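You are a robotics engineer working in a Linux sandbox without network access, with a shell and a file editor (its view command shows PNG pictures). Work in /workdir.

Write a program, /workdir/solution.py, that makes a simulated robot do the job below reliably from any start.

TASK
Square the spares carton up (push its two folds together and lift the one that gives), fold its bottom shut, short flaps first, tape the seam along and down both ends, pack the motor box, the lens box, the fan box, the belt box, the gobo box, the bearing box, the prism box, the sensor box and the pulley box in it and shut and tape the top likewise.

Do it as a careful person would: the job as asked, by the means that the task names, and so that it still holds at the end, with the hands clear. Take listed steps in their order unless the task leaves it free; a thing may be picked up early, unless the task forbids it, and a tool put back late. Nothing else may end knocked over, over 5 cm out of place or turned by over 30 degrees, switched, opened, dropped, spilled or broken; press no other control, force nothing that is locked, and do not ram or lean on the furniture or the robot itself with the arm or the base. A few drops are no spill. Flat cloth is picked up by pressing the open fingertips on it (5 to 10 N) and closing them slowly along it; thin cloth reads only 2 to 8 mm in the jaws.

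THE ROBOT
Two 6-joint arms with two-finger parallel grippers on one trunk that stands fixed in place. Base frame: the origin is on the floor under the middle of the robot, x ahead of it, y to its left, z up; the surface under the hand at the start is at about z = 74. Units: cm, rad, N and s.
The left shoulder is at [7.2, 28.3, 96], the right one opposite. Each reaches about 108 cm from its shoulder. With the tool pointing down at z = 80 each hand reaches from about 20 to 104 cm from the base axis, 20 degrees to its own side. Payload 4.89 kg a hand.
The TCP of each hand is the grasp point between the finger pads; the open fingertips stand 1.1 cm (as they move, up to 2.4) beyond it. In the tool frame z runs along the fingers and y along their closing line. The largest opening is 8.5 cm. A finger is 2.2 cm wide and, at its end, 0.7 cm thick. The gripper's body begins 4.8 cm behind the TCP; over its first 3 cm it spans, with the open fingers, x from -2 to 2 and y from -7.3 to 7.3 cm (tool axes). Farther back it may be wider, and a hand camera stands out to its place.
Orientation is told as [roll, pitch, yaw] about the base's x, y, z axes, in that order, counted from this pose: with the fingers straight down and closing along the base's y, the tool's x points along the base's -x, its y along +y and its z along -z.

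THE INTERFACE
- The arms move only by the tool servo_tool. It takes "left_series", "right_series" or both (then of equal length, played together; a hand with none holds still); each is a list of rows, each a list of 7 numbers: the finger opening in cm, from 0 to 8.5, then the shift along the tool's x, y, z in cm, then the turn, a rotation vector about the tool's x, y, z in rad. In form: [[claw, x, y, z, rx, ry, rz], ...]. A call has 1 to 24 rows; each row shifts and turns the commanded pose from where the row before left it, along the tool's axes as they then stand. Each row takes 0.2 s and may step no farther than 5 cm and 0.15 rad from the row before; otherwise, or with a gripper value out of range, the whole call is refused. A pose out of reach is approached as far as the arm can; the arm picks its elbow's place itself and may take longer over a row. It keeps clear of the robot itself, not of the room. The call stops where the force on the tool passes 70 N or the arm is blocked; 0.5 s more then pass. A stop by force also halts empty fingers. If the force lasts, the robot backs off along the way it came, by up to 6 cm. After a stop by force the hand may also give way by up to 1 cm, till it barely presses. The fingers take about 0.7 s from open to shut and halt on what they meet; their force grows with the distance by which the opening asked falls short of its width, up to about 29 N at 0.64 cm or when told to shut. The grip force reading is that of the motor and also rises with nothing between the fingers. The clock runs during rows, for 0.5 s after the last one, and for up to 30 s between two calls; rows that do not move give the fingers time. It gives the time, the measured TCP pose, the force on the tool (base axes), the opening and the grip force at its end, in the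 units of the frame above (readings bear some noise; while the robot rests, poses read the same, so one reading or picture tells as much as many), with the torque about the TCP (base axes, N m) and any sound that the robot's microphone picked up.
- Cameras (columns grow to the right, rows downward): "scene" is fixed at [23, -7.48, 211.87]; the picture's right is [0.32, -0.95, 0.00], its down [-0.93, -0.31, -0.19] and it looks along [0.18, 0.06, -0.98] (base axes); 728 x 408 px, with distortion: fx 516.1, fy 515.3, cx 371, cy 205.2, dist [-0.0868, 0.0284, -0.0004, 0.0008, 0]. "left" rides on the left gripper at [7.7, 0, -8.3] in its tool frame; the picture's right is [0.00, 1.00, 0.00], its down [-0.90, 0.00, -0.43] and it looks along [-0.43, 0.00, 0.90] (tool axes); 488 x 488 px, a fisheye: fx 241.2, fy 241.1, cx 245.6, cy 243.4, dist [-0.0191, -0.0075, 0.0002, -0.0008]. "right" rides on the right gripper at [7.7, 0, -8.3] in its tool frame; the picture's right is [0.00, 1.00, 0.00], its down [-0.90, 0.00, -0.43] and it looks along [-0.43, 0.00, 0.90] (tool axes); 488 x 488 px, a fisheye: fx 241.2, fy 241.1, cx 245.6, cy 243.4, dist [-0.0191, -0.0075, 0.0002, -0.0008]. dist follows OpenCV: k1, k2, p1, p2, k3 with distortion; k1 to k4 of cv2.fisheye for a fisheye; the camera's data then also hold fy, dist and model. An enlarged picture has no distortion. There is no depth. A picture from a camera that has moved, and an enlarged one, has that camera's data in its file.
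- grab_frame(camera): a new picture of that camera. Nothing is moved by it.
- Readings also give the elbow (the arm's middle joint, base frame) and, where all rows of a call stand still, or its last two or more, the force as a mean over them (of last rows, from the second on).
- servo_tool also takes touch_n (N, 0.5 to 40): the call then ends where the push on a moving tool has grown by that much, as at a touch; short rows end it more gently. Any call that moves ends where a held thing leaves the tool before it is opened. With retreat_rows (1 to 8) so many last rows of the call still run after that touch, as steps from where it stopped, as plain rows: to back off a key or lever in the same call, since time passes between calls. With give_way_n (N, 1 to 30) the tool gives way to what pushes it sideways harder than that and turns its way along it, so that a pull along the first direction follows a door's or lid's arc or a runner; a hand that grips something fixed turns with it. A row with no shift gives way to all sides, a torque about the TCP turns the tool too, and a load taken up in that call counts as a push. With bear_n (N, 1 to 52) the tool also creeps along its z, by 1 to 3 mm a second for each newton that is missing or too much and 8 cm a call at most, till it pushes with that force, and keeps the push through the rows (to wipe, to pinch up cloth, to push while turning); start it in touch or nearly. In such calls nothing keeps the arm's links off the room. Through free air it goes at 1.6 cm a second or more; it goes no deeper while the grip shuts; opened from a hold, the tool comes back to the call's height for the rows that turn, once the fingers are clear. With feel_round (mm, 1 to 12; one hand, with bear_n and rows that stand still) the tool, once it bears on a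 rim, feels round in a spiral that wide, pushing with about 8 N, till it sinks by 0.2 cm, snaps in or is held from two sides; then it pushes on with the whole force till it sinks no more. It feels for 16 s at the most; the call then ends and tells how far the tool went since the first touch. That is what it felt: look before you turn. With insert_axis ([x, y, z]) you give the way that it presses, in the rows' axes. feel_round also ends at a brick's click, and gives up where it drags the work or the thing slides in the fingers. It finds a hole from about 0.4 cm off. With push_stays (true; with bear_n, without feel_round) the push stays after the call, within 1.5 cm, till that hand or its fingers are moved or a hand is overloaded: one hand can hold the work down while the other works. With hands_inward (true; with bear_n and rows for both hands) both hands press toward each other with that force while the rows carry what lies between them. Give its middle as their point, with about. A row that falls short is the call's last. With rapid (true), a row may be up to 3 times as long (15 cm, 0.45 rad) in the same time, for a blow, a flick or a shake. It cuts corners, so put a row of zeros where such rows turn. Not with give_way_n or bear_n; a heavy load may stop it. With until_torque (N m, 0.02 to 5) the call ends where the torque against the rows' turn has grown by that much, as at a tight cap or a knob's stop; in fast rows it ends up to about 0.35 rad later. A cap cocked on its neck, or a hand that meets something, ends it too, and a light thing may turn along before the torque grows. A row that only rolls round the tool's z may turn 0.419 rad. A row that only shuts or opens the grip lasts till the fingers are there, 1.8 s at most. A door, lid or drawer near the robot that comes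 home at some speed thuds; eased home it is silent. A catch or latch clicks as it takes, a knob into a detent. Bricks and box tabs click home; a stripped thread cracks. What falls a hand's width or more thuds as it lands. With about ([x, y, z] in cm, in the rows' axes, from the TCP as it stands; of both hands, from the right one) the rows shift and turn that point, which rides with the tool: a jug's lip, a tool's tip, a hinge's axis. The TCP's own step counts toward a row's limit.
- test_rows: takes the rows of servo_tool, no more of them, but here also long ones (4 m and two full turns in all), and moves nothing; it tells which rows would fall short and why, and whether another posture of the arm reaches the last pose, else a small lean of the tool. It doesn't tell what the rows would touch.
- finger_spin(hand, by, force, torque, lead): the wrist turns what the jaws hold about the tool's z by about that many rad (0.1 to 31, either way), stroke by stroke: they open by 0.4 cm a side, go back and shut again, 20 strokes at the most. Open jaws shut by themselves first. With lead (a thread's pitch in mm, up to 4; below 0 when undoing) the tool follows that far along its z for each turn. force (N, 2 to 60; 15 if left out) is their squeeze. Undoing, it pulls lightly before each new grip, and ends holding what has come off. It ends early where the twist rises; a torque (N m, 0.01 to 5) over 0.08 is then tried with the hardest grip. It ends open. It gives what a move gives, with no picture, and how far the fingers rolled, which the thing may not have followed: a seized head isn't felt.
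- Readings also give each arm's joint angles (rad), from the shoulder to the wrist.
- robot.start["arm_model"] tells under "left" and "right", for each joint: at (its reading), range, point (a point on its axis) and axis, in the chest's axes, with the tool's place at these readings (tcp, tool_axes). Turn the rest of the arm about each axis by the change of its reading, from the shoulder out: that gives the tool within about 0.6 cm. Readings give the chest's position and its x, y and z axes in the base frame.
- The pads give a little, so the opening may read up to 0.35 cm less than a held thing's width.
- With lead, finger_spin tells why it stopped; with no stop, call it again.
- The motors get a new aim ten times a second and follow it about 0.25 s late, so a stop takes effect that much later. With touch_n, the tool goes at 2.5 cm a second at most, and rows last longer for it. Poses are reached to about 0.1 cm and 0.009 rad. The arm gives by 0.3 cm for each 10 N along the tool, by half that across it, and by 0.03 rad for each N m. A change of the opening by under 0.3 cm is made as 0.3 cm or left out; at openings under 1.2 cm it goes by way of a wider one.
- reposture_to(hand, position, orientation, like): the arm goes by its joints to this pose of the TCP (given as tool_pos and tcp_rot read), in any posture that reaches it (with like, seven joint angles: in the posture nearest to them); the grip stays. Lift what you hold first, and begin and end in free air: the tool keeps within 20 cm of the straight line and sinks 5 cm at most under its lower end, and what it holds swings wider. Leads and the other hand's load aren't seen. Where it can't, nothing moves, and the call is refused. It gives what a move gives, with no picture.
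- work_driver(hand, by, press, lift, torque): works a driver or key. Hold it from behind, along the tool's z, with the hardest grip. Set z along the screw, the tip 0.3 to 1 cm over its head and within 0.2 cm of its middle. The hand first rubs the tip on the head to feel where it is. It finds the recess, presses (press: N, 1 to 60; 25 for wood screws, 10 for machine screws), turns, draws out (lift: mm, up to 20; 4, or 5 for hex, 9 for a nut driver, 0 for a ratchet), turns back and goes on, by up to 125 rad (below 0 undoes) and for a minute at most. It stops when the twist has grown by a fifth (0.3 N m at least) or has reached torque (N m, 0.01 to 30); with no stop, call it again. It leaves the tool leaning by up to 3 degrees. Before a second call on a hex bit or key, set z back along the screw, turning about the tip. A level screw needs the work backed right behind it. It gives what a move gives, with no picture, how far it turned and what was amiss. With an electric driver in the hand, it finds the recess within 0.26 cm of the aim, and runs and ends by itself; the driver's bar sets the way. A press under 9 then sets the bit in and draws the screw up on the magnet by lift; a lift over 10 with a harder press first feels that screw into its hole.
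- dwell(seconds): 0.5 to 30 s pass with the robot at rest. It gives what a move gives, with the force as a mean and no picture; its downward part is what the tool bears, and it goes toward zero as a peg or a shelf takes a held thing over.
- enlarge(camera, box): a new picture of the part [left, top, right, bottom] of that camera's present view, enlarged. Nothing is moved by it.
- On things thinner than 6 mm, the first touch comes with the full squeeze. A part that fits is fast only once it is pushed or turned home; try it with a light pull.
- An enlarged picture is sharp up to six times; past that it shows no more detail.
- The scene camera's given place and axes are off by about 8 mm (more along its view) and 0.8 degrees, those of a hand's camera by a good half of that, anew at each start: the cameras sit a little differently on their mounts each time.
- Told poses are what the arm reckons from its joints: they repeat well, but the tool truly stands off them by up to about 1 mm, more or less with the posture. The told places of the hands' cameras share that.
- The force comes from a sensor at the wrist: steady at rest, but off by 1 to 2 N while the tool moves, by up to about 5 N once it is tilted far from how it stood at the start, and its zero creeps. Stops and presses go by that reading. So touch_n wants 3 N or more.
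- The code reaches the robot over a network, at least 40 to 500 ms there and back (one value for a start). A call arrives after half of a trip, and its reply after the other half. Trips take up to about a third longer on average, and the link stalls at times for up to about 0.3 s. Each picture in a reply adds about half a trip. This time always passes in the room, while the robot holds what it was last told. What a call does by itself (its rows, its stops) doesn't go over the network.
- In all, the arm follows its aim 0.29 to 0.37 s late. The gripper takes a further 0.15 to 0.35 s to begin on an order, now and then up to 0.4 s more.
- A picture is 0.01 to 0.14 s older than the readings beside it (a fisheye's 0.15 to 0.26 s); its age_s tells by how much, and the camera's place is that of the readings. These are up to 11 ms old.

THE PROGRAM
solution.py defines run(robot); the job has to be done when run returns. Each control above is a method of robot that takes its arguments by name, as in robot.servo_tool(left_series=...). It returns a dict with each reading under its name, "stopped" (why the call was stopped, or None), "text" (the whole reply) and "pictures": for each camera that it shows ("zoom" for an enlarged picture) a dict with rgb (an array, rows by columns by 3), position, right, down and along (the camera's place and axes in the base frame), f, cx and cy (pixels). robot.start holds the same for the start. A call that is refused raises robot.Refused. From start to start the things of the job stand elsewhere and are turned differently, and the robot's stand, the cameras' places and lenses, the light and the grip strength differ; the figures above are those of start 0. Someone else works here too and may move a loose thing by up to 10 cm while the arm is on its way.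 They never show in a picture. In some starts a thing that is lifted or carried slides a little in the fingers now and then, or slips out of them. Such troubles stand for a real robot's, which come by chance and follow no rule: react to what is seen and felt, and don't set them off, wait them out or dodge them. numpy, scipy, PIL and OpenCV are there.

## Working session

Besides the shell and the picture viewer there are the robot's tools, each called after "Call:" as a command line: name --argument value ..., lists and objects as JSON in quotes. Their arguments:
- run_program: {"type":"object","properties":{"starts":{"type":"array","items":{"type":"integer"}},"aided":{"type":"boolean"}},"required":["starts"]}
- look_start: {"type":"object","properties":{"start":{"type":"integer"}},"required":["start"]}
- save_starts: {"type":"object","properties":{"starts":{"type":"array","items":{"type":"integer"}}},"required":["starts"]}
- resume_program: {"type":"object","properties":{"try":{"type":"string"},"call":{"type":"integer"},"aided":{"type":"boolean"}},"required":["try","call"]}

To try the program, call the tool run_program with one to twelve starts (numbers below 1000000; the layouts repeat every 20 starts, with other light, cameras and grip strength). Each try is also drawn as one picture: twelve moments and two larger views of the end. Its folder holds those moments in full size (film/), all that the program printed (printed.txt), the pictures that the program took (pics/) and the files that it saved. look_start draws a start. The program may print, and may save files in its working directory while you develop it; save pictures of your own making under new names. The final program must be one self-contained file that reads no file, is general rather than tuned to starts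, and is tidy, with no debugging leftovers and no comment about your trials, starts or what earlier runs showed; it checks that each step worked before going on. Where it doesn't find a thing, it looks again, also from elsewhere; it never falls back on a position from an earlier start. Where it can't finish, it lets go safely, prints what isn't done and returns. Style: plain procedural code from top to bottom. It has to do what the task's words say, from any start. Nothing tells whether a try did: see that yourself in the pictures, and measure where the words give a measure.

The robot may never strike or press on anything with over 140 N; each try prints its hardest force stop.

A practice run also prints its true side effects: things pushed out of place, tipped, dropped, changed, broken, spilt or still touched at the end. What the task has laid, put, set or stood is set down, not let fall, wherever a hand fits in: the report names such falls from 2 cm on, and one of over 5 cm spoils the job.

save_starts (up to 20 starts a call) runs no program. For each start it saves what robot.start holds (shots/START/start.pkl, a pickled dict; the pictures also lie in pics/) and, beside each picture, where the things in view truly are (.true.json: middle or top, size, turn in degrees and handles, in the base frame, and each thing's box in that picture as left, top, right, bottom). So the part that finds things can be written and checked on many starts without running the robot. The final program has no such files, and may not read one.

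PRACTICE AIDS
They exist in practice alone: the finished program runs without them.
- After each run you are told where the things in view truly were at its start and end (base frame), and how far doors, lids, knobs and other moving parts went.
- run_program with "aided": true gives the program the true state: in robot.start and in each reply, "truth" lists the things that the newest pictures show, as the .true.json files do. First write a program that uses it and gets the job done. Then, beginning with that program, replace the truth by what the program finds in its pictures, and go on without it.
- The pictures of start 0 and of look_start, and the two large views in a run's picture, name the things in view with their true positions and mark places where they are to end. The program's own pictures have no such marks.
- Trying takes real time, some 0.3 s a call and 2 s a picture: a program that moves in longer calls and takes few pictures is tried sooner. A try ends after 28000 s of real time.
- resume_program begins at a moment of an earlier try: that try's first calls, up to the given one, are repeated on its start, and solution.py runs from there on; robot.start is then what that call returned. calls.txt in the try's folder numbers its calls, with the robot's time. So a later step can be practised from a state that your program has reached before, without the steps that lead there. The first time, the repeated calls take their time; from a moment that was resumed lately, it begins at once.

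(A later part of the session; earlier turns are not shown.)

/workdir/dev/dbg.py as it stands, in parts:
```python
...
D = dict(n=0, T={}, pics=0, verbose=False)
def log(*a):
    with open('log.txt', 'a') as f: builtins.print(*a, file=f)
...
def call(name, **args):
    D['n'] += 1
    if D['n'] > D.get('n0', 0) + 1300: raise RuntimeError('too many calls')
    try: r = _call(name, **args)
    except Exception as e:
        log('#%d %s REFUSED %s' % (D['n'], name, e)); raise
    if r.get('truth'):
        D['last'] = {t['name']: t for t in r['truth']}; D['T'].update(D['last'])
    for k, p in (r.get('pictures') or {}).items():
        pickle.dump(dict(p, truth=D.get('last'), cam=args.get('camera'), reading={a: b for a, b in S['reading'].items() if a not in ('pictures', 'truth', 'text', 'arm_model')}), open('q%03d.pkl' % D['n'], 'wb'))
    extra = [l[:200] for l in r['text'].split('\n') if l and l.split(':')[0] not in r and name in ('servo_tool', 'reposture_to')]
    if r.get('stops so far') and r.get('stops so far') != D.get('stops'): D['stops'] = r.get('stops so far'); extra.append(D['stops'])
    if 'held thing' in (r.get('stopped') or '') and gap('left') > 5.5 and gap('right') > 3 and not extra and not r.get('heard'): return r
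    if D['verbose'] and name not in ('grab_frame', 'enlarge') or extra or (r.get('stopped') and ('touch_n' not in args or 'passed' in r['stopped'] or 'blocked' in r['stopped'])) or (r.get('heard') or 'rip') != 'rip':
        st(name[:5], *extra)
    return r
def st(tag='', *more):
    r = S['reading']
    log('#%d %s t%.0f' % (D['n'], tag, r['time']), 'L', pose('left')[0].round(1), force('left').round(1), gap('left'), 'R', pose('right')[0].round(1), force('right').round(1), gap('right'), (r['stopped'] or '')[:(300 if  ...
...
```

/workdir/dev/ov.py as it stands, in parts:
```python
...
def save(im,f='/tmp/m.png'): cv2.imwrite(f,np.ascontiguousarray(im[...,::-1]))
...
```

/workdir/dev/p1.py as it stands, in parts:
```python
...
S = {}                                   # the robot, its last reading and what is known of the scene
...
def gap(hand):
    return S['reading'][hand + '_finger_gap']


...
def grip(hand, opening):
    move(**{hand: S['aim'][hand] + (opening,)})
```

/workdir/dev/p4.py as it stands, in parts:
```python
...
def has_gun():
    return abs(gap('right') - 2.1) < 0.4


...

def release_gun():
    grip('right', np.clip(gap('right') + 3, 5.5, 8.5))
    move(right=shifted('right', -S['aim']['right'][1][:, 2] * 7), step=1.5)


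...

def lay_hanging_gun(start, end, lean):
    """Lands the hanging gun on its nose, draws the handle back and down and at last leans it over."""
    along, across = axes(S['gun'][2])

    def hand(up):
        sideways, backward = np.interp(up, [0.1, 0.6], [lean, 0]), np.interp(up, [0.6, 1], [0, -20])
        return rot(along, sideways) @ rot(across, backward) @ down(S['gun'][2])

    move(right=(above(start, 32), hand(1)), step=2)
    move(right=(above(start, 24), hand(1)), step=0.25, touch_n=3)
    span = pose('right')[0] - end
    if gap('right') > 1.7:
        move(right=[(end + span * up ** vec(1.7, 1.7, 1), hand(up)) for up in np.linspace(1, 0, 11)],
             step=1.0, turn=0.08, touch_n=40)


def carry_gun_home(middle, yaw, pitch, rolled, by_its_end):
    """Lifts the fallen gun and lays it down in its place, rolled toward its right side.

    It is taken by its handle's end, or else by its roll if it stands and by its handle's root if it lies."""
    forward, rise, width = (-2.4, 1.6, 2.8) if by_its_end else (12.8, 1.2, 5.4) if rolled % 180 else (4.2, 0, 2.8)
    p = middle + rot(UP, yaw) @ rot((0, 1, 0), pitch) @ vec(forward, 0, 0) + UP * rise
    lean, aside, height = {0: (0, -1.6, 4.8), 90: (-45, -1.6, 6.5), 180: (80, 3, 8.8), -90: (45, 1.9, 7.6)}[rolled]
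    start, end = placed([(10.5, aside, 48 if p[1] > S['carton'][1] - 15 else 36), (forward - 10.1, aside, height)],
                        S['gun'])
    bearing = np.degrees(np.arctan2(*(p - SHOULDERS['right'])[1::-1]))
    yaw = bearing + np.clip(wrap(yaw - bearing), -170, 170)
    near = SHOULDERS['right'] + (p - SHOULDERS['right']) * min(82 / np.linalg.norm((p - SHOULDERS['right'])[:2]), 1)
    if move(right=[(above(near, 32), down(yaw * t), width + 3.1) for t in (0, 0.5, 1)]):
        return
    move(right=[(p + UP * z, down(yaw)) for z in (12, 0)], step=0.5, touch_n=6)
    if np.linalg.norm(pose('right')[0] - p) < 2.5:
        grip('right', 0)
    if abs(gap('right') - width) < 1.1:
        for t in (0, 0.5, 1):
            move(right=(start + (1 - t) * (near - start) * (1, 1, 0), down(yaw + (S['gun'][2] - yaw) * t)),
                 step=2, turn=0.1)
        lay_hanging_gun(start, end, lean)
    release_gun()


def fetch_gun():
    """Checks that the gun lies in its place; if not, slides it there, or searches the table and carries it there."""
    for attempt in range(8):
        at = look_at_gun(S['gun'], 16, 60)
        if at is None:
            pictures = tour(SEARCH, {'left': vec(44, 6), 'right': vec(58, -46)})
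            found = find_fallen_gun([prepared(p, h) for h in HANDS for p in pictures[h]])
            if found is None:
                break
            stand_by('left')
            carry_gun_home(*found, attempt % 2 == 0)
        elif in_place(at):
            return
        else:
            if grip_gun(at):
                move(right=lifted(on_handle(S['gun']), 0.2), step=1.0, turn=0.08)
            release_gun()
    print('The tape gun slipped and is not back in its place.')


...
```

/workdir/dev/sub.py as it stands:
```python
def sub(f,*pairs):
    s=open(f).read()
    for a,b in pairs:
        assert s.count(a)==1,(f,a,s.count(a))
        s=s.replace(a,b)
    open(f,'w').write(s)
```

```bash
cd /workdir/runs/117_start509; grep -v "dwell" log.txt | cut -c1-250 | awk '/find_fallen/{n++} n>=1' | sed 's/L \[[^]]*\] \[[^]]*\] [0-9.]* //' | grep -v "^    [ab]" | head -120; python3 -c "
from PIL import Image
import glob
fs=sorted(glob.glob('v_[ab][0-9]*.png'),key=lambda f:int(f[3:-4]))
ims=[Image.open(k).convert('RGB') for k in fs]
ims=[i.resize((int(i.width*300/i.height),300)) for i in ims]
W=Image.new('RGB',(ims[0].width*4,300*((len(ims)+3)//4)))
for k,i in enumerate(ims): W.paste(i,(k%4*i.width,k//4*300))
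W.save('/tmp/m.png')"
```

```text
  find_fallen_gun() #331 -> (array([ 84.98, -43.77,  77.11]), np.float64(155.9647077794144), np.float64(-23.57477998934924), np.float64(-90.0))
#332 servo t574 R [ 57.1 -51.4 108.1] [-0.4  0.3  0.3] 0.0  
#333 servo t577 R [ 57.1 -51.4 108.1] [-0.5 -0.3  0.1] 0.0  
#334 servo t583 R [ 87.1 -44.7 106. ] [ 0.  -0.3 -0.2] 5.92  
#335 servo t585 R [ 87.1 -44.7 106.1] [-0.1  0.4  0.2] 5.92  
#336 servo t590 R [ 87.1 -44.7  94.3] [0.1 0.  0.1] 5.92  
#337 servo t596 R [ 87.1 -44.7  83.5] [0.3 0.2 0.2] 5.92 stopped in row 24 (right hand): the force on the tool change 
{'name': 'red tape gun', 'centre': [77.0, -40.4, 78.9], 'size': [30.7, 12.5, 5.8], 'yaw': 156.0, 'tilt': 90, 'foot_top_z': [67.6, 90.3], 'handles': [[85.5, -44.3, 77.2]]}
#339 servo t597 R [ 87.1 -44.6  83.5] [ 0.  -1.   0.7] 8.51  
#340 servo t599 R [ 87.2 -44.6  90.6] [ 0.3 -0.2 -0.5] 8.51  
{'name': 'red tape gun', 'centre': [77.0, -40.4, 78.9], 'size': [30.7, 12.5, 5.8], 'yaw': 156.0, 'tilt': 90, 'foot_top_z': [67.6, 90.3], 'handles': [[85.5, -44.3, 77.2]]}
== carry_gun_home1 at #341 t599 mine [ 50.94 -14.77 -55.64] true [44.3, -19.6, 86.4] -55.0 90 in [50.6, -15.2, 90.6] -55.0 bbf=90 bw=90 fbf=90 lbf=90 lw=90 rbf=90 rw=90
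#342 servo t601 R [ 87.1 -44.6 100. ] [ 0.  -0.2 -0.3] 8.51  
#343 servo t604 R [ 51.  -51.1 103.8] [0.4 0.  0.2] 8.51  
#346 servo t608 R [ 58.5 -51.2 102.7] [ 0.4 -0.1 -0.1] 8.51  
#349 servo t612 R [ 50.3 -53.6 113.5] [-0.1 -0.7  0.2] 8.51  
#352 servo t616 R [ 58.5 -51.2 112.7] [ 0.3 -0.2  0. ] 8.51  
#355 servo t620 R [ 49.7 -55.6 121.2] [-0.2  0.  -0.1] 8.51  
#358 servo t624 R [ 58.4 -51.2 120.6] [ 0.2 -0.5  0. ] 8.51  
  look_at_gun(16, 60) #360 -> None
#361 servo t627 R [ 58.4 -51.2 120.6] [ 0.2 -0.4  0.2] 8.51  
#362 servo t630 R [ 72.4 -45.9 111.8] [0.  0.1 0.1] 8.51  
#366 servo t634 R [ 57.1 -40.4 108.1] [ 0.8 -0.1 -0.4] 8.51  
#370 servo t639 R [ 52.5 -45.8 108.1] [ 0.6 -0.5 -0.2] 8.51  
#374 servo t644 R [ 57.  -51.2 108.2] [-0.3 -0.1  0.7] 8.51  
  find_fallen_gun() #377 -> (array([ 85.  , -43.76,  77.12]), np.float64(156.00988018309408), np.float64(-23.533042263725253), np.float64(-90.0))
#378 servo t648 R [ 57.  -51.2 108.2] [-0.2 -0.1  0.6] 8.51  
#379 servo t651 R [ 57.  -51.2 108.2] [-0.2  0.   0.5] 8.51  
#380 servo t656 R [ 74.3 -38.9 106.1] [-0.2 -0.1 -0.2] 8.51  
#381 servo t658 R [ 74.3 -38.9 106. ] [ 0.1 -0.1  0.3] 8.51  
#382 servo t664 R [ 74.3 -38.8  94.5] [0.2 0.3 0.3] 8.51  
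#383 servo t669 R [ 74.3 -38.9  83.5] [0.  0.  0.3] 8.51  
#384 servo t671 R [ 74.3 -38.9  83.5] [ 0.8 -0.7  0.6] 5.39  
#385 servo t675 R [ 74.3 -38.9 110.1] [ 0.7 -0.5 -4.5] 5.39  
#386 servo t678 R [ 69.7 -43.9 110. ] [ 0.5  0.2 -3.8] 5.39  
#387 servo t682 R [ 65.  -48.7 110. ] [ 0.5  0.3 -4.1] 5.39  
#388 servo t683 R [ 65.  -48.7 106.1] [ 0.3 -0.4 -3.9] 5.39  
#389 servo t689 R [ 64.9 -48.8 100.1] [ 0.1 -0.6 -3.8] 5.39  
#390 servo t691 R [ 64.9 -48.8  98.1] [ 0.3 -0.8 -3.7] 5.39  
#391 servo t699 R [ 57.2 -49.6  82.1] [-1.6 -1.6  8.1] 5.39  
{'name': 'red tape gun', 'centre': [53.8, -46.5, 79.0], 'size': [30.7, 12.5, 5.8], 'yaw': -10.0, 'tilt': 44, 'foot_top_z': [69.0, 89.0], 'handles': [[44.4, -46.1, 77.8]]}
#393 servo t701 R [ 57.2 -49.5  82. ] [-0.7 -0.5  0.2] 8.47  
#394 servo t703 R [ 57.6 -54.4  86.7] [-0.6 -0.1  1.3] 8.45  
{'name': 'red tape gun', 'centre': [54.1, -50.6, 76.9], 'size': [30.7, 12.5, 5.8], 'yaw': -22.0, 'tilt': 0, 'foot_top_z': [74.0, 79.8], 'handles': [[44.8, -48.7, 76.9]]}
== carry_gun_home2 at #395 t703 mine [ 50.94 -14.77 -55.64] true [44.3, -19.6, 86.4] -55.0 90 in [50.6, -15.2, 90.6] -55.0 bbf=90 bw=90 fbf=90 lbf=90 lw=90 rbf=90 rw=90
#396 servo t705 R [ 57.6 -54.4 100.2] [-1.1  0.   1. ] 8.45  
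#397 servo t708 R [ 50.8 -51.2 103.9] [0.  0.1 0.1] 8.45  
#400 servo t712 R [ 58.2 -51.2 102.8] [ 0.1 -0.2  0.5] 8.45  
  look_at_gun(16, 60) #402 -> [ 54.02 -50.57 -21.61]
#403 servo t715 R [ 49.  -50.2  81.7] [ 0.5 -0.1  0.5] 6.05  
#404 servo t718 R [ 49.1 -50.2  76.7] [ 0.2 -0.5  0.2] 6.05  
#405 servo t720 R [ 49.1 -50.2  76.8] [-1.8 -2.2  6.4] 2.2  
#406 servo t722 R [ 50.3 -53.5  76.8] [-0.5  0.3 -0.7] 2.2  
{'name': 'red tape gun', 'centre': [55.0, -51.4, 76.9], 'size': [30.7, 12.5, 5.8], 'yaw': 5.0, 'tilt': 0, 'foot_top_z': [74.0, 79.8], 'handles': [[45.8, -53.9, 76.9]]}
#408 servo t723 R [ 50.3 -53.5  76.8] [0.2 0.  0. ] 5.57  
#409 servo t725 R [ 50.2 -53.5  83.8] [ 0.  -0.2 -0.4] 5.57  
{'name': 'red tape gun', 'centre': [55.0, -51.4, 76.9], 'size': [30.7, 12.5, 5.8], 'yaw': 5.0, 'tilt': 0, 'foot_top_z': [74.0, 79.8], 'handles': [[45.8, -53.9, 76.9]]}
#411 servo t727 R [ 50.2 -53.5 100.1] [ 0.3  0.3 -0.5] 5.57  
#412 servo t730 R [ 50.8 -51.1 103.9] [-0.1 -0.3  0. ] 5.57  
#415 servo t734 R [ 58.3 -51.2 102.7] [ 0.2 -0.1  0. ] 5.57  
  look_at_gun(16, 60) #417 -> [ 54.91 -51.3    4.89]
== fetch_gun1 at #417 t735 mine [ 50.94 -14.77 -55.64] true [44.3, -19.6, 86.4] -55.0 90 in [50.6, -15.2, 90.6] -55.0 bbf=90 bw=90 fbf=90 lbf=90 lw=90 rbf=90 rw=90
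{'name': 'red tape gun', 'centre': [55.0, -51.4, 76.9], 'size': [30.7, 12.5, 5.8], 'yaw': 5.0, 'tilt': 0, 'foot_top_z': [74.0, 79.8], 'handles': [[45.8, -53.9, 76.9]]}
```

View /tmp/m.png

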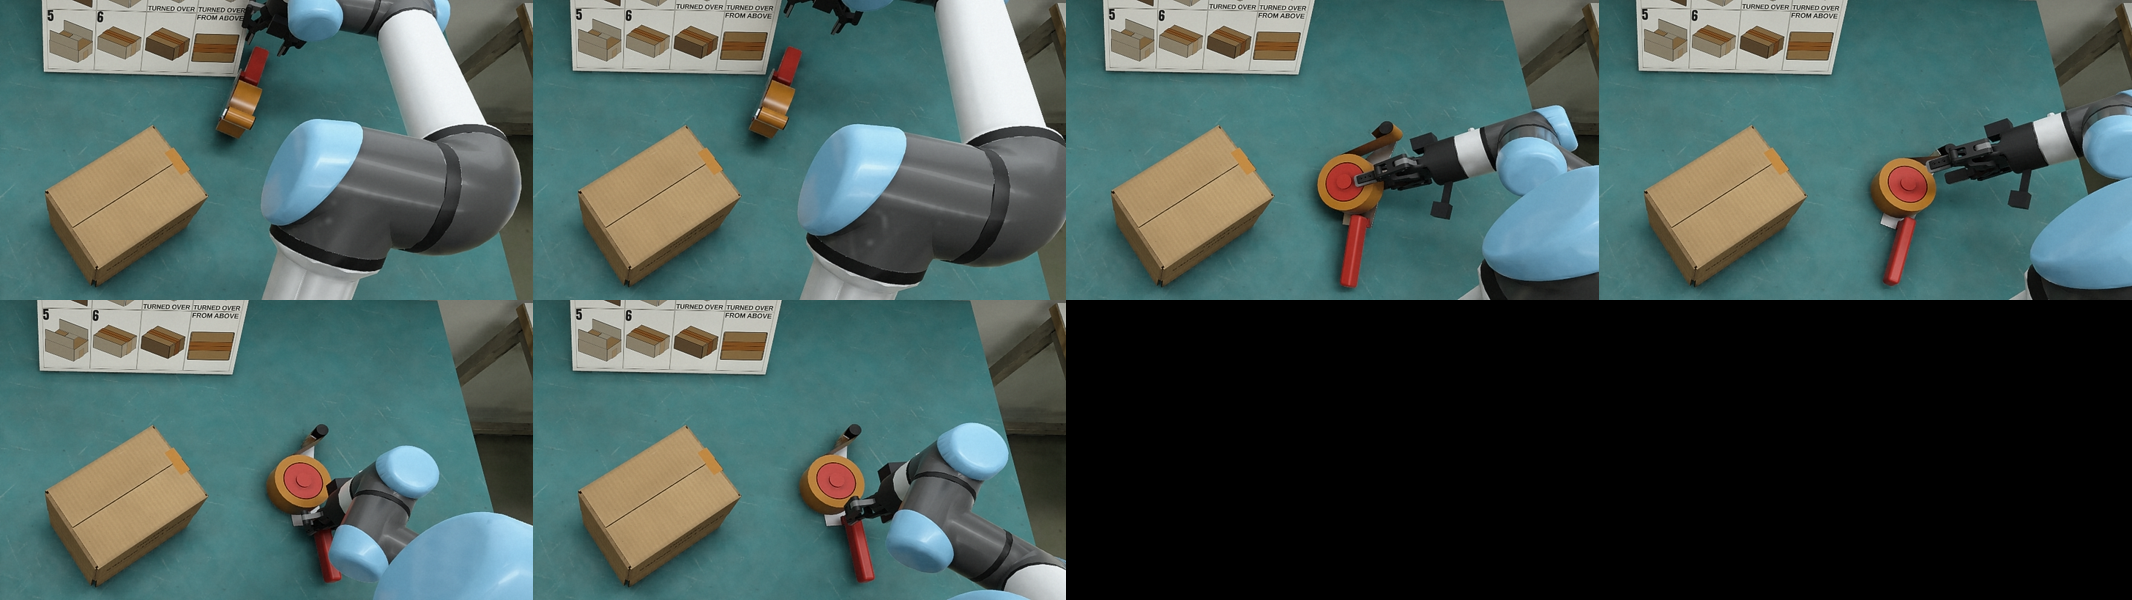

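```bash
cd /workdir/dev; cat tf.py; python3 - <<'EOF'
from sub import sub
sub('p4.py',
("""def release_gun():
    grip('right', np.clip(gap('right') + 3, 5.5, 8.5))
""","""def release_gun(opening=5.5):
    grip('right', opening)
"""),
("""def carry_gun_home(middle, yaw, pitch, rolled, by_its_end):
    \"\"\"Lifts the fallen gun and lays it down in its place, rolled toward its right side.

    It is taken by its handle's end, or else by its roll if it stands and by its handle's root if it lies.\"\"\"
    forward, rise, width = (-2.4, 1.6, 2.8) if by_its_end else (12.8, 1.2, 5.4) if rolled % 180 else (4.2, 0, 2.8)
""","""def carry_gun_home(middle, yaw, pitch, rolled, attempt):
    \"\"\"Lifts the fallen gun and lays it down in its place, rolled toward its right side.

    The hold changes with the attempt, since something may stand too close to one of them.\"\"\"
    by_roll, by_end, by_root = (12.8, 1.2, 5.4), (-2.4, 1.6, 2.8), (4.2, 0, 2.8)
    forward, rise, width = ((by_roll, by_end) if rolled == -90 else (by_end, by_root))[attempt % 2]
"""),
("""        lay_hanging_gun(start, end, lean)
    release_gun()
""","""        lay_hanging_gun(start, end, lean)
    release_gun(width + 3.1)
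"""),
("carry_gun_home(*found, attempt % 2 == 0)","carry_gun_home(*found, attempt)"))
EOF
cat > td.py <<'EOF'

# ======== practice harness: the gun is let go once in each seal, at a random moment while it is held
_call2 = call
RNG = np.random.default_rng(int(time.time() * 1000) % 2**31)
def call(name, **args):
    if D.get('drop at') and S['reading']['time'] > D['drop at'] and name in ('servo_tool', 'reposture_to'):
        D['drop at'] = None
        if S['opening']['right'] == 0 and has_gun():
            _call2('servo_tool', right_series=[[3.0, 0, 0, 0, 0, 0, 0]] * 4); _call2('servo_tool', right_series=[[0, 0, 0, 0, 0, 0, 0]] * 3)
            st('DROPPED', ' < '.join(f.name for f in traceback.extract_stack()[-2:-12:-1] if f.name not in ('g', 'move', 'go')))
            _call2('grab_frame', camera='scene'); log('   gun', D['last'].get('red tape gun'))
    return _call2(name, **args)
_grip_gun = grip_gun
def grip_gun(at):
    r = _grip_gun(at)
    if r and D.pop('armed', None): D['drop at'] = S['reading']['time'] + RNG.uniform(6, 150)
    return r
_seal = seal
def seal(*a):
    D['armed'] = True; _seal(*a); D['drop at'] = None
EOF
grep -h "== take_gun1\|== put_gun_back1" ../runs/112_start*/log.txt | cut -c1-40 | head
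```

```text
_run = run
def run(robot):
    for t in robot.start.get('truth') or []: D['T'][t['name']] = t
    instrument()
    try: _run(robot); log('END #%d' % D['n'])
    except Exception: log(traceback.format_exc())
== take_gun1 at #205 t375 mine [ 51.08 -
== take_gun1 at #215 t369 mine [ 50.97 -
== put_gun_back1 at #317 t500 mine [ 50.
== take_gun1 at #191 t392 mine [ 50.87 -
== put_gun_back1 at #293 t547 mine [ 50.
== take_gun1 at #242 t434 mine [ 51.24 -
== put_gun_back1 at #343 t566 mine [ 50.
== take_gun1 at #202 t435 mine [ 51.29 -
== put_gun_back1 at #304 t607 mine [ 50.
== take_gun1 at #241 t443 mine [ 50.96 -
```

```bash
cd /workdir/dev; sed -i 's/+ 1300: raise/+ 2200: raise/' dbg.py; ./mk.sh p1.py p2.py p3.py p4.py p5.py dbg.py td.py tf.py; df -h /workdir | tail -1
```

```text
/dev/vda        252G   16G   67G  19% /
```

Call:
run_program --starts '[601,610,611,605,606,609,607,613]' --aided true

```text
start 601: the program ran to its end; ended at 1576 s after 984 calls; force stops 0; side effects: none; picture: runs/118_start601/film.png
truly, at the start (base frame, cm): spares carton middle [33.5, -19.1, 74.2], turned -72.0 degrees; motor box middle [63.7, 5.4, 75.8], turned 55.0 degrees; spares carton inside top [29.5, -20.4, 81.8], turned -72.0 degrees; lens box middle [42.8, 3.0, 75.6], turned -18.0 degrees; fan box middle [60.6, 13.6, 75.2], turned 136.0 degrees; belt box middle [36.9, 10.7, 75.1], turned 36.0 degrees; gobo box middle [57.6, -7.7, 75.0], turned -5.0 degrees; bearing box middle [49.2, 9.8, 75.4], turned -174.0 degrees; prism box middle [49.7, 19.6, 75.5], turned 31.0 degrees; sensor box middle [52.4, -19.4, 75.0], turned 177.0 degrees; pulley box middle [47.1, -4.0, 75.3], turned -54.0 degrees; spares carton back top flap middle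 [46.4, -30.7, 75.1], turned to 0.0 degrees (shut 90.0, open 0.0); spares carton back wall middle [38.2, -33.4, 75.1], turned to 178.0 degrees (shut 90.0, open 0.0); spares carton back bottom flap middle [30.0, -36.1, 75.1], turned to 0.0 degrees (shut 90.0, open 0.0); spares carton front top flap middle [41.7, -16.4, 74.2], turned to 0.0 degrees (shut 90.0, open 0.0); red tape gun middle [44.4, -62.5, 76.9], turned -15.0 degrees
truly, at the end (base frame, cm): spares carton middle [56.5, -10.4, 79.0], turned -56.0 degrees; spares carton right top flap middle [54.3, -21.1, 83.4], turned to 90.0 degrees (shut 90.0, open 0.0); spares carton left top flap middle [46.2, -8.8, 83.4], turned to 90.0 degrees (shut 90.0, open 0.0); spares carton left wall middle [44.0, -5.7, 79.0], turned to 88.1 degrees (shut 90.0, open 0.0); spares carton right wall middle [56.6, -24.2, 79.0], turned to 88.1 degrees (shut 90.0, open 0.0); spares carton back top flap middle [47.2, -17.3, 83.8], turned to 90.3 degrees (shut 90.0, open 0.0); spares carton front top flap middle [53.3, -12.6, 83.8], turned to 90.3 degrees (shut 90.0, open 0.0); carton leaflet middle [79.1, -30.6, 87.3], turned -84.0 degrees; spares carton back wall middle [44.1, -19.4, 79.0], turned to 91.9 degrees (shut 90.0, open 0.0); red tape gun middle [44.3, -62.4, 76.9], turned -15.0 degrees
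truly, parts that move: spares carton back top flap turns from 90 (shut) to 0 (open) degrees: 0 at the start, 0 to 90.4 on the way, 90.3 at the end; spares carton back wall turns from 90 (shut) to 0 (open) degrees: 178 at the start, 70.8 to 178 on the way, 91.9 at the end; spares carton back bottom flap turns from 90 (shut) to 0 (open) degrees: 0 at the start, 0 to 90.3 on the way, 90 at the end; spares carton front top flap turns from 90 (shut) to 0 (open) degrees: 0 at the start, -4.5 to 90.3 on the way, 90.3 at the end; spares carton left top flap turns from 90 (shut) to 0 (open) degrees: 0 at the start, 0 to 91.5 on the way, 90 at the end; spares carton left wall turns from 90 (shut) to 0 (open) degrees: 2 at the start, 2 to 109.2 on the way, 88.1 at the end; spares carton right top flap turns from 90 (shut) to 0 (open) degrees: -0 at the start, -0 to 90.8 on the way, 90 at the end; spares carton right wall turns from 90 (shut) to 0 (open) degrees: 2 at the start, 2 to 91.1 on the way, 88.1 at the end
The taping was broken off because the tape gun slipped out of the jaws.
The carton is packed, and taped at the bottom and the top.

start 610: the program ran to its end; ended at 1253 s after 724 calls; force stops 0; side effects: none; picture: runs/118_start610/film.png
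truly, at the start (base frame, cm): spares carton middle [54.9, -19.9, 74.2], turned -104.0 degrees; motor box middle [41.2, -1.5, 75.8], turned -105.0 degrees; spares carton inside top [50.8, -18.9, 81.8], turned -104.0 degrees; lens box middle [56.5, 5.6, 75.6], turned -43.0 degrees; fan box middle [50.0, -2.8, 75.2], turned 107.0 degrees; belt box middle [38.0, 8.0, 75.1], turned -134.0 degrees; gobo box middle [64.3, 4.9, 75.0], turned 73.0 degrees; bearing box middle [38.5, 19.1, 75.4], turned 85.0 degrees; prism box middle [48.6, 16.5, 75.5], turned -125.0 degrees; sensor box middle [47.9, 24.6, 75.0], turned 70.0 degrees; pulley box middle [61.6, 21.0, 75.3], turned -163.0 degrees; spares carton back top flap middle [59.7, -36.5, 75.1], turned to 0.0 degrees (shut 90.0, open 0.0); spares carton back wall middle [51.3, -34.4, 75.1], turned to 178.0 degrees (shut 90.0, open 0.0); carton leaflet middle [80.7, -21.0, 87.3], turned -94.0 degrees; spares carton front top flap middle [63.3, -21.9, 74.2], turned to 0.0 degrees (shut 90.0, open 0.0); spares carton left top flap middle [63.7, -18.4, 74.8], turned to 0.0 degrees (shut 90.0, open 0.0)
truly, at the end (base frame, cm): spares carton middle [56.4, -10.5, 79.0], turned -56.0 degrees; spares carton right top flap middle [54.2, -21.2, 83.4], turned to 90.0 degrees (shut 90.0, open 0.0); spares carton left top flap middle [46.2, -8.8, 83.4], turned to 90.0 degrees (shut 90.0, open 0.0); spares carton right wall middle [56.4, -24.3, 79.0], turned to 87.7 degrees (shut 90.0, open 0.0); spares carton left wall middle [43.9, -5.7, 79.0], turned to 87.7 degrees (shut 90.0, open 0.0); spares carton back top flap middle [47.1, -17.4, 83.8], turned to 90.3 degrees (shut 90.0, open 0.0); spares carton front top flap middle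 [53.2, -12.6, 83.8], turned to 90.3 degrees (shut 90.0, open 0.0); spares carton back wall middle [44.0, -19.5, 79.0], turned to 92.3 degrees (shut 90.0, open 0.0); carton leaflet middle [80.7, -21.0, 87.3], turned -94.0 degrees; red tape gun middle [52.9, -55.6, 76.9], turned 19.0 degrees
truly, parts that move: spares carton back top flap turns from 90 (shut) to 0 (open) degrees: 0 at the start, 0 to 90.3 on the way, 90.3 at the end; spares carton back wall turns from 90 (shut) to 0 (open) degrees: 178 at the start, 69.7 to 178 on the way, 92.3 at the end; spares carton front top flap turns from 90 (shut) to 0 (open) degrees: 0 at the start, 0 to 90.3 on the way, 90.3 at the end; spares carton left top flap turns from 90 (shut) to 0 (open) degrees: 0 at the start, 0 to 90.7 on the way, 90 at the end; spares carton left wall turns from 90 (shut) to 0 (open) degrees: 2 at the start, 2 to 110.3 on the way, 87.7 at the end; spares carton left bottom flap turns from 90 (shut) to 0 (open) degrees: 0 at the start, 0 to 91.8 on the way, 89.7 at the end; spares carton front bottom flap turns from 90 (shut) to 0 (open) degrees: 0 at the start, 0 to 90.4 on the way, 90 at the end; spares carton right wall turns from 90 (shut) to 0 (open) degrees: 2 at the start, 2 to 90.1 on the way, 87.7 at the end
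The carton is packed, and taped at the bottom and the top.

start 611: the program ran to its end; ended at 1562 s after 857 calls; force stops 0; side effects: none; picture: runs/118_start611/film.png
truly, at the start (base frame, cm): spares carton middle [40.1, -27.4, 74.2], turned -56.0 degrees; motor box middle [36.1, -5.7, 75.8], turned -121.0 degrees; spares carton inside top [36.5, -29.7, 81.8], turned -56.0 degrees; lens box middle [65.3, -6.7, 75.6], turned 130.0 degrees; fan box middle [56.4, 1.8, 75.2], turned 169.0 degrees; belt box middle [66.7, 5.2, 75.1], turned 162.0 degrees; gobo box middle [37.3, 15.5, 75.0], turned -40.0 degrees; bearing box middle [46.9, 16.2, 75.4], turned 150.0 degrees; prism box middle [55.8, -17.0, 75.5], turned -173.0 degrees; sensor box middle [50.3, -5.2, 75.0], turned -117.0 degrees; pulley box middle [35.5, 5.4, 75.3], turned 162.0 degrees; spares carton back wall middle [48.4, -39.8, 75.1], turned to 178.0 degrees (shut 90.0, open 0.0); spares carton back bottom flap middle [41.2, -44.6, 75.1], turned to 0.0 degrees (shut 90.0, open 0.0); spares carton back top flap middle [55.5, -35.1, 75.1], turned to 0.0 degrees (shut 90.0, open 0.0); red tape gun middle [59.6, -63.5, 76.9], turned 26.0 degrees; spares carton front bottom flap middle [32.9, -32.1, 74.2], turned to 0.0 degrees (shut 90.0, open 0.0)
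truly, at the end (base frame, cm): spares carton middle [56.6, -10.7, 79.0], turned -55.0 degrees; spares carton right top flap middle [54.5, -21.2, 83.4], turned to 90.0 degrees (shut 90.0, open 0.0); spares carton left top flap middle [46.2, -9.1, 83.4], turned to 90.0 degrees (shut 90.0, open 0.0); spares carton right wall middle [56.7, -24.3, 79.0], turned to 89.3 degrees (shut 90.0, open 0.0); spares carton left wall middle [43.9, -6.0, 79.0], turned to 89.3 degrees (shut 90.0, open 0.0); spares carton back top flap middle [47.2, -17.4, 83.8], turned to 90.3 degrees (shut 90.0, open 0.0); spares carton front top flap middle [53.5, -12.9, 83.8], turned to 90.3 degrees (shut 90.0, open 0.0); spares carton back wall middle [44.1, -19.6, 79.0], turned to 90.7 degrees (shut 90.0, open 0.0); carton leaflet middle [85.6, -23.7, 87.3], turned -96.0 degrees; red tape gun middle [59.5, -63.2, 76.9], turned 27.0 degrees
truly, parts that move: spares carton back wall turns from 90 (shut) to 0 (open) degrees: 178 at the start, 70.4 to 178 on the way, 90.7 at the end; spares carton back bottom flap turns from 90 (shut) to 0 (open) degrees: 0 at the start, 0 to 90.3 on the way, 90 at the end; spares carton back top flap turns from 90 (shut) to 0 (open) degrees: 0 at the start, 0 to 90.4 on the way, 90.3 at the end; spares carton front bottom flap turns from 90 (shut) to 0 (open) degrees: 0 at the start, 0 to 90.5 on the way, 90 at the end; spares carton left top flap turns from 90 (shut) to 0 (open) degrees: 0 at the start, 0 to 91.5 on the way, 90 at the end; spares carton front top flap turns from 90 (shut) to 0 (open) degrees: 0 at the start, -1.2 to 90.3 on the way, 90.3 at the end; spares carton left wall turns from 90 (shut) to 0 (open) degrees: 2 at the start, 2 to 109.6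 on the way, 89.3 at the end; spares carton right wall turns from 90 (shut) to 0 (open) degrees: 2 at the start, 2 to 89.9 on the way, 89.3 at the end
The taping was broken off because the tape gun slid too far in the jaws.
The carton is packed, and taped at the bottom and the top.

start 605: the program ran to its end; ended at 1400 s after 744 calls; force stops 0; side effects: none; picture: runs/118_start605/film.png
truly, at the start (base frame, cm): motor box middle [59.2, 10.5, 75.8], turned 4.0 degrees; spares carton inside top [44.8, -35.6, 81.8], turned 9.0 degrees; lens box middle [49.5, 6.8, 75.6], turned -4.0 degrees; fan box middle [66.0, -7.9, 75.2], turned -18.0 degrees; belt box middle [53.0, -8.9, 75.1], turned -25.0 degrees; gobo box middle [71.1, 2.8, 75.0], turned -24.0 degrees; bearing box middle [67.1, 13.3, 75.4], turned -52.0 degrees; prism box middle [41.0, 10.9, 75.5], turned 15.0 degrees; sensor box middle [43.2, -7.3, 75.0], turned -155.0 degrees; pulley box middle [48.8, 17.4, 75.3], turned -62.0 degrees; spares carton left bottom flap middle [42.0, -40.2, 74.8], turned to 0.0 degrees (shut 90.0, open 0.0); spares carton left wall middle [40.7, -32.0, 74.8], turned to 2.0 degrees (shut 90.0, open 0.0); spares carton front bottom flap middle [45.5, -40.0, 74.2], turned to 0.0 degrees (shut 90.0, open 0.0); spares carton back bottom flap middle [60.4, -37.6, 75.1], turned to 0.0 degrees (shut 90.0, open 0.0); spares carton back wall middle [59.0, -29.1, 75.1], turned to 178.0 degrees (shut 90.0, open 0.0); spares carton left top flap middle [39.4, -23.9, 74.8], turned to 0.0 degrees (shut 90.0, open 0.0)
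truly, at the end (base frame, cm): spares carton middle [56.4, -10.6, 79.0], turned -56.0 degrees; spares carton right top flap middle [54.3, -21.1, 83.4], turned to 90.0 degrees (shut 90.0, open 0.0); spares carton left top flap middle [46.0, -8.9, 83.4], turned to 90.0 degrees (shut 90.0, open 0.0); spares carton right wall middle [56.5, -24.2, 79.0], turned to 89.2 degrees (shut 90.0, open 0.0); spares carton left wall middle [43.8, -5.8, 79.0], turned to 89.2 degrees (shut 90.0, open 0.0); spares carton back top flap middle [47.0, -17.3, 83.8], turned to 90.3 degrees (shut 90.0, open 0.0); spares carton front top flap middle [53.3, -12.7, 83.8], turned to 90.3 degrees (shut 90.0, open 0.0); spares carton back wall middle [43.9, -19.4, 79.0], turned to 90.8 degrees (shut 90.0, open 0.0); carton leaflet middle [87.5, -31.2, 87.3], turned -82.0 degrees; red tape gun middle [53.2, -66.6, 76.9], turned -1.0 degrees
truly, parts that move: spares carton left bottom flap turns from 90 (shut) to 0 (open) degrees: 0 at the start, 0 to 92.7 on the way, 89.7 at the end; spares carton left wall turns from 90 (shut) to 0 (open) degrees: 2 at the start, 2 to 110.7 on the way, 89.2 at the end; spares carton front bottom flap turns from 90 (shut) to 0 (open) degrees: 0 at the start, 0 to 90.5 on the way, 90 at the end; spares carton back bottom flap turns from 90 (shut) to 0 (open) degrees: 0 at the start, 0 to 90.3 on the way, 90 at the end; spares carton back wall turns from 90 (shut) to 0 (open) degrees: 178 at the start, 69.3 to 178 on the way, 90.8 at the end; spares carton left top flap turns from 90 (shut) to 0 (open) degrees: 0 at the start, 0 to 91.4 on the way, 90 at the end; spares carton back top flap turns from 90 (shut) to 0 (open) degrees: 0 at the start, 0 to 90.4 on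 the way, 90.3 at the end; spares carton right top flap turns from 90 (shut) to 0 (open) degrees: -0 at the start, -0.1 to 90.7 on the way, 90 at the end
The taping was broken off because the tape gun slipped out of the jaws.
The carton is packed, and taped at the bottom and the top.

start 606: the program ran to its end; ended at 1371 s after 770 calls; force stops 0; side effects: none; picture: runs/118_start606/film.png
truly, at the start (base frame, cm): spares carton middle [53.3, -23.9, 74.2], turned -100.0 degrees; motor box middle [69.0, 19.9, 75.8], turned 62.0 degrees; spares carton inside top [49.1, -23.1, 81.8], turned -100.0 degrees; lens box middle [71.2, -7.0, 75.6], turned -11.0 degrees; fan box middle [37.2, 12.9, 75.2], turned -106.0 degrees; belt box middle [47.3, -5.0, 75.1], turned -113.0 degrees; gobo box middle [42.8, 5.1, 75.0], turned -110.0 degrees; bearing box middle [51.2, 11.5, 75.4], turned -1.0 degrees; prism box middle [73.2, 5.0, 75.5], turned -143.0 degrees; sensor box middle [62.7, 9.2, 75.0], turned -107.0 degrees; pulley box middle [55.3, -6.6, 75.3], turned -88.0 degrees; spares carton back wall middle [50.6, -38.6, 75.1], turned to 178.0 degrees (shut 90.0, open 0.0); spares carton back top flap middle [59.1, -40.2, 75.1], turned to 0.0 degrees (shut 90.0, open 0.0); spares carton back bottom flap middle [42.1, -37.1, 75.1], turned to 0.0 degrees (shut 90.0, open 0.0); spares carton front top flap middle [61.8, -25.4, 74.2], turned to 0.0 degrees (shut 90.0, open 0.0); spares carton left wall middle [53.9, -20.4, 74.8], turned to 2.0 degrees (shut 90.0, open 0.0)
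truly, at the end (base frame, cm): spares carton middle [56.5, -10.6, 79.0], turned -56.0 degrees; spares carton right top flap middle [54.3, -21.3, 83.4], turned to 90.0 degrees (shut 90.0, open 0.0); spares carton left top flap middle [46.2, -8.9, 83.4], turned to 90.0 degrees (shut 90.0, open 0.0); spares carton right wall middle [56.5, -24.4, 79.0], turned to 87.8 degrees (shut 90.0, open 0.0); spares carton left wall middle [44.0, -5.8, 79.0], turned to 87.8 degrees (shut 90.0, open 0.0); spares carton back top flap middle [47.2, -17.5, 83.8], turned to 90.3 degrees (shut 90.0, open 0.0); spares carton front top flap middle [53.3, -12.7, 83.8], turned to 90.3 degrees (shut 90.0, open 0.0); spares carton back wall middle [44.0, -19.6, 79.0], turned to 92.2 degrees (shut 90.0, open 0.0); carton leaflet middle [89.1, -31.6, 87.3], turned -85.0 degrees; red tape gun middle [63.4, -65.8, 76.9], turned 18.0 degrees
truly, parts that move: spares carton back wall turns from 90 (shut) to 0 (open) degrees: 178 at the start, 69.9 to 178 on the way, 92.2 at the end; spares carton back top flap turns from 90 (shut) to 0 (open) degrees: 0 at the start, 0 to 90.4 on the way, 90.3 at the end; spares carton back bottom flap turns from 90 (shut) to 0 (open) degrees: 0 at the start, 0 to 90.3 on the way, 90 at the end; spares carton front top flap turns from 90 (shut) to 0 (open) degrees: 0 at the start, 0 to 90.3 on the way, 90.3 at the end; spares carton left wall turns from 90 (shut) to 0 (open) degrees: 2 at the start, 2 to 110.1 on the way, 87.8 at the end; spares carton left bottom flap turns from 90 (shut) to 0 (open) degrees: 0 at the start, 0 to 91.6 on the way, 89.7 at the end; spares carton left top flap turns from 90 (shut) to 0 (open) degrees: 0 at the start, 0 to 91.5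 on the way, 90 at the end; spares carton front bottom flap turns from 90 (shut) to 0 (open) degrees: 0 at the start, 0 to 90.4 on the way, 90 at the end
The carton is packed, and taped at the bottom and the top.

start 609: the program ran to its end; ended at 1475 s after 859 calls; force stops 0; side effects: none; picture: runs/118_start609/film.png
truly, at the start (base frame, cm): spares carton middle [51.0, -14.5, 74.2], turned -90.0 degrees; motor box middle [60.5, 3.3, 75.8], turned -61.0 degrees; spares carton inside top [46.8, -14.5, 81.8], turned -90.0 degrees; lens box middle [73.2, 3.4, 75.6], turned 12.0 degrees; fan box middle [70.1, -8.0, 75.2], turned 78.0 degrees; belt box middle [44.0, 7.1, 75.1], turned -100.0 degrees; gobo box middle [52.9, 26.8, 75.0], turned -88.0 degrees; bearing box middle [43.1, 12.5, 75.4], turned 3.0 degrees; prism box middle [54.5, 13.0, 75.5], turned 84.0 degrees; sensor box middle [71.1, 22.5, 75.0], turned 161.0 degrees; pulley box middle [50.8, -0.3, 75.3], turned 55.0 degrees; spares carton back top flap middle [59.6, -29.5, 75.1], turned to 0.0 degrees (shut 90.0, open 0.0); spares carton back wall middle [51.0, -29.5, 75.1], turned to 178.0 degrees (shut 90.0, open 0.0); red tape gun middle [54.9, -51.8, 76.9], turned 5.0 degrees; spares carton back bottom flap middle [42.4, -29.5, 75.1], turned to 0.0 degrees (shut 90.0, open 0.0); spares carton front top flap middle [59.6, -14.5, 74.2], turned to 0.0 degrees (shut 90.0, open 0.0)
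truly, at the end (base frame, cm): spares carton middle [56.5, -10.6, 79.0], turned -56.0 degrees; spares carton right top flap middle [54.3, -21.2, 83.4], turned to 90.0 degrees (shut 90.0, open 0.0); spares carton left top flap middle [46.2, -8.9, 83.4], turned to 90.0 degrees (shut 90.0, open 0.0); spares carton right wall middle [56.6, -24.3, 79.0], turned to 88.6 degrees (shut 90.0, open 0.0); spares carton left wall middle [43.9, -5.8, 79.0], turned to 88.6 degrees (shut 90.0, open 0.0); spares carton back top flap middle [47.2, -17.4, 83.8], turned to 90.3 degrees (shut 90.0, open 0.0); spares carton front top flap middle [53.3, -12.7, 83.8], turned to 90.3 degrees (shut 90.0, open 0.0); spares carton back wall middle [44.0, -19.5, 79.0], turned to 91.4 degrees (shut 90.0, open 0.0); red tape gun middle [55.0, -51.4, 76.9], turned 6.0 degrees; carton leaflet middle [93.9, -20.0, 87.3], turned -90.0 degrees
truly, parts that move: spares carton back top flap turns from 90 (shut) to 0 (open) degrees: 0 at the start, 0 to 90.4 on the way, 90.3 at the end; spares carton back wall turns from 90 (shut) to 0 (open) degrees: 178 at the start, 70.6 to 178 on the way, 91.4 at the end; spares carton back bottom flap turns from 90 (shut) to 0 (open) degrees: 0 at the start, 0 to 90.3 on the way, 90 at the end; spares carton front top flap turns from 90 (shut) to 0 (open) degrees: 0 at the start, -0.9 to 90.3 on the way, 90.3 at the end; spares carton left top flap turns from 90 (shut) to 0 (open) degrees: 0 at the start, 0 to 91.2 on the way, 90 at the end; spares carton left wall turns from 90 (shut) to 0 (open) degrees: 2 at the start, 2 to 109.4 on the way, 88.6 at the end; spares carton left bottom flap turns from 90 (shut) to 0 (open) degrees: 0 at the start, 0 to 94 on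 the way, 89.7 at the end; spares carton front bottom flap turns from 90 (shut) to 0 (open) degrees: 0 at the start, 0 to 90.4 on the way, 90 at the end
The taping was broken off because the tape gun slipped out of the jaws.
The carton is packed, and taped at the bottom and the top.

start 607: the program ran to its end; ended at 1316 s after 822 calls; force stops 0; side effects: none; picture: runs/118_start607/film.png
truly, at the start (base frame, cm): spares carton middle [40.5, -7.0, 74.2], turned -79.0 degrees; motor box middle [50.4, 11.2, 75.8], turned 31.0 degrees; spares carton inside top [36.4, -7.8, 81.8], turned -79.0 degrees; lens box middle [59.6, 32.7, 75.6], turned 45.0 degrees; fan box middle [33.6, 31.2, 75.2], turned -156.0 degrees; belt box middle [62.7, 2.6, 75.1], turned 71.0 degrees; gobo box middle [67.2, 21.8, 75.0], turned 51.0 degrees; bearing box middle [29.7, 16.8, 75.4], turned -19.0 degrees; prism box middle [36.6, 14.3, 75.5], turned 58.0 degrees; sensor box middle [48.2, 21.6, 75.0], turned 116.0 degrees; pulley box middle [51.8, 28.3, 75.3], turned 40.0 degrees; spares carton front top flap middle [49.0, -5.4, 74.2], turned to 0.0 degrees (shut 90.0, open 0.0); spares carton left top flap middle [48.0, -2.0, 74.8], turned to 0.0 degrees (shut 90.0, open 0.0); spares carton back top flap middle [51.8, -20.1, 75.1], turned to 0.0 degrees (shut 90.0, open 0.0); spares carton left wall middle [39.9, -3.5, 74.8], turned to 2.0 degrees (shut 90.0, open 0.0); carton leaflet middle [81.7, -8.0, 87.3], turned -86.0 degrees
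truly, at the end (base frame, cm): spares carton middle [56.4, -6.5, 79.0], turned -56.0 degrees; spares carton right top flap middle [54.2, -17.2, 83.4], turned to 90.0 degrees (shut 90.0, open 0.0); spares carton left top flap middle [46.1, -4.9, 83.4], turned to 90.0 degrees (shut 90.0, open 0.0); spares carton right wall middle [56.5, -20.3, 79.0], turned to 88.0 degrees (shut 90.0, open 0.0); spares carton left wall middle [43.9, -1.8, 79.0], turned to 88.0 degrees (shut 90.0, open 0.0); spares carton back top flap middle [47.1, -13.4, 83.8], turned to 90.3 degrees (shut 90.0, open 0.0); spares carton front top flap middle [53.2, -8.7, 83.8], turned to 90.3 degrees (shut 90.0, open 0.0); red tape gun middle [49.4, -43.7, 76.9], turned 27.0 degrees; spares carton back wall middle [44.0, -15.6, 79.0], turned to 92.0 degrees (shut 90.0, open 0.0); carton leaflet middle [81.7, -8.0, 87.3], turned -86.0 degrees
truly, parts that move: spares carton front top flap turns from 90 (shut) to 0 (open) degrees: 0 at the start, 0 to 90.3 on the way, 90.3 at the end; spares carton left top flap turns from 90 (shut) to 0 (open) degrees: 0 at the start, 0 to 91.1 on the way, 90 at the end; spares carton back top flap turns from 90 (shut) to 0 (open) degrees: 0 at the start, 0 to 90.4 on the way, 90.3 at the end; spares carton left wall turns from 90 (shut) to 0 (open) degrees: 2 at the start, 2 to 109.2 on the way, 88 at the end; spares carton right top flap turns from 90 (shut) to 0 (open) degrees: -0 at the start, -0 to 90.4 on the way, 90 at the end; spares carton right wall turns from 90 (shut) to 0 (open) degrees: 2 at the start, 2 to 89.6 on the way, 88 at the end; spares carton back wall turns from 90 (shut) to 0 (open) degrees: 178 at the start, 70.8 to 178 on the way, 92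 at the end; spares carton back bottom flap turns from 90 (shut) to 0 (open) degrees: 0 at the start, 0 to 90.3 on the way, 90 at the end
The carton is packed, and taped at the bottom and the top.

start 613: the program ran to its end; ended at 1597 s after 851 calls; force stops 0; side effects: none; picture: runs/118_start613/film.png
truly, at the start (base frame, cm): spares carton middle [44.1, -15.8, 74.2], turned -55.0 degrees; motor box middle [40.7, 6.5, 75.8], turned 74.0 degrees; spares carton inside top [40.7, -18.2, 81.8], turned -55.0 degrees; lens box middle [58.5, 21.3, 75.6], turned 140.0 degrees; fan box middle [48.7, 21.8, 75.2], turned -78.0 degrees; belt box middle [63.7, -5.7, 75.1], turned 15.0 degrees; gobo box middle [64.1, 29.8, 75.0], turned -129.0 degrees; bearing box middle [60.1, 8.9, 75.4], turned -85.0 degrees; prism box middle [57.9, 2.3, 75.5], turned 119.0 degrees; sensor box middle [73.6, 3.0, 75.0], turned -89.0 degrees; pulley box middle [35.1, 13.7, 75.3], turned -33.0 degrees; carton leaflet middle [86.0, -25.9, 87.3], turned -102.0 degrees; spares carton back top flap middle [59.8, -23.1, 75.1], turned to 0.0 degrees (shut 90.0, open 0.0); spares carton back wall middle [52.8, -28.1, 75.1], turned to 178.0 degrees (shut 90.0, open 0.0); spares carton back bottom flap middle [45.7, -33.0, 75.1], turned to 0.0 degrees (shut 90.0, open 0.0); red tape gun middle [50.9, -55.6, 76.9], turned 13.0 degrees
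truly, at the end (base frame, cm): spares carton middle [56.5, -10.5, 79.0], turned -56.0 degrees; spares carton right top flap middle [54.3, -21.1, 83.4], turned to 90.0 degrees (shut 90.0, open 0.0); spares carton left top flap middle [46.2, -8.8, 83.4], turned to 90.0 degrees (shut 90.0, open 0.0); spares carton right wall middle [56.5, -24.2, 79.0], turned to 88.3 degrees (shut 90.0, open 0.0); spares carton left wall middle [43.9, -5.7, 79.0], turned to 88.3 degrees (shut 90.0, open 0.0); spares carton back top flap middle [47.1, -17.3, 83.8], turned to 90.3 degrees (shut 90.0, open 0.0); spares carton front top flap middle [53.3, -12.6, 83.8], turned to 90.3 degrees (shut 90.0, open 0.0); spares carton back wall middle [44.0, -19.5, 79.0], turned to 91.7 degrees (shut 90.0, open 0.0); carton leaflet middle [86.0, -25.9, 87.3], turned -102.0 degrees; red tape gun middle [50.9, -55.3, 76.9], turned 15.0 degrees
truly, parts that move: spares carton back top flap turns from 90 (shut) to 0 (open) degrees: 0 at the start, 0 to 90.4 on the way, 90.3 at the end; spares carton back wall turns from 90 (shut) to 0 (open) degrees: 178 at the start, 69.4 to 178 on the way, 91.7 at the end; spares carton back bottom flap turns from 90 (shut) to 0 (open) degrees: 0 at the start, 0 to 90.3 on the way, 90 at the end; spares carton left top flap turns from 90 (shut) to 0 (open) degrees: 0 at the start, 0 to 91.4 on the way, 90 at the end; spares carton front top flap turns from 90 (shut) to 0 (open) degrees: 0 at the start, -3.7 to 90.3 on the way, 90.3 at the end; spares carton left wall turns from 90 (shut) to 0 (open) degrees: 2 at the start, 2 to 110.6 on the way, 88.3 at the end; spares carton right top flap turns from 90 (shut) to 0 (open) degrees: -0 at the start, -0 to 90.6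 on the way, 90 at the end; spares carton right bottom flap turns from 90 (shut) to 0 (open) degrees: -0 at the start, -0 to 91.8 on the way, 89.7 at the end
The taping was broken off because the tape gun slipped out of the jaws.
The carton is packed, and taped at the bottom and the top.
```

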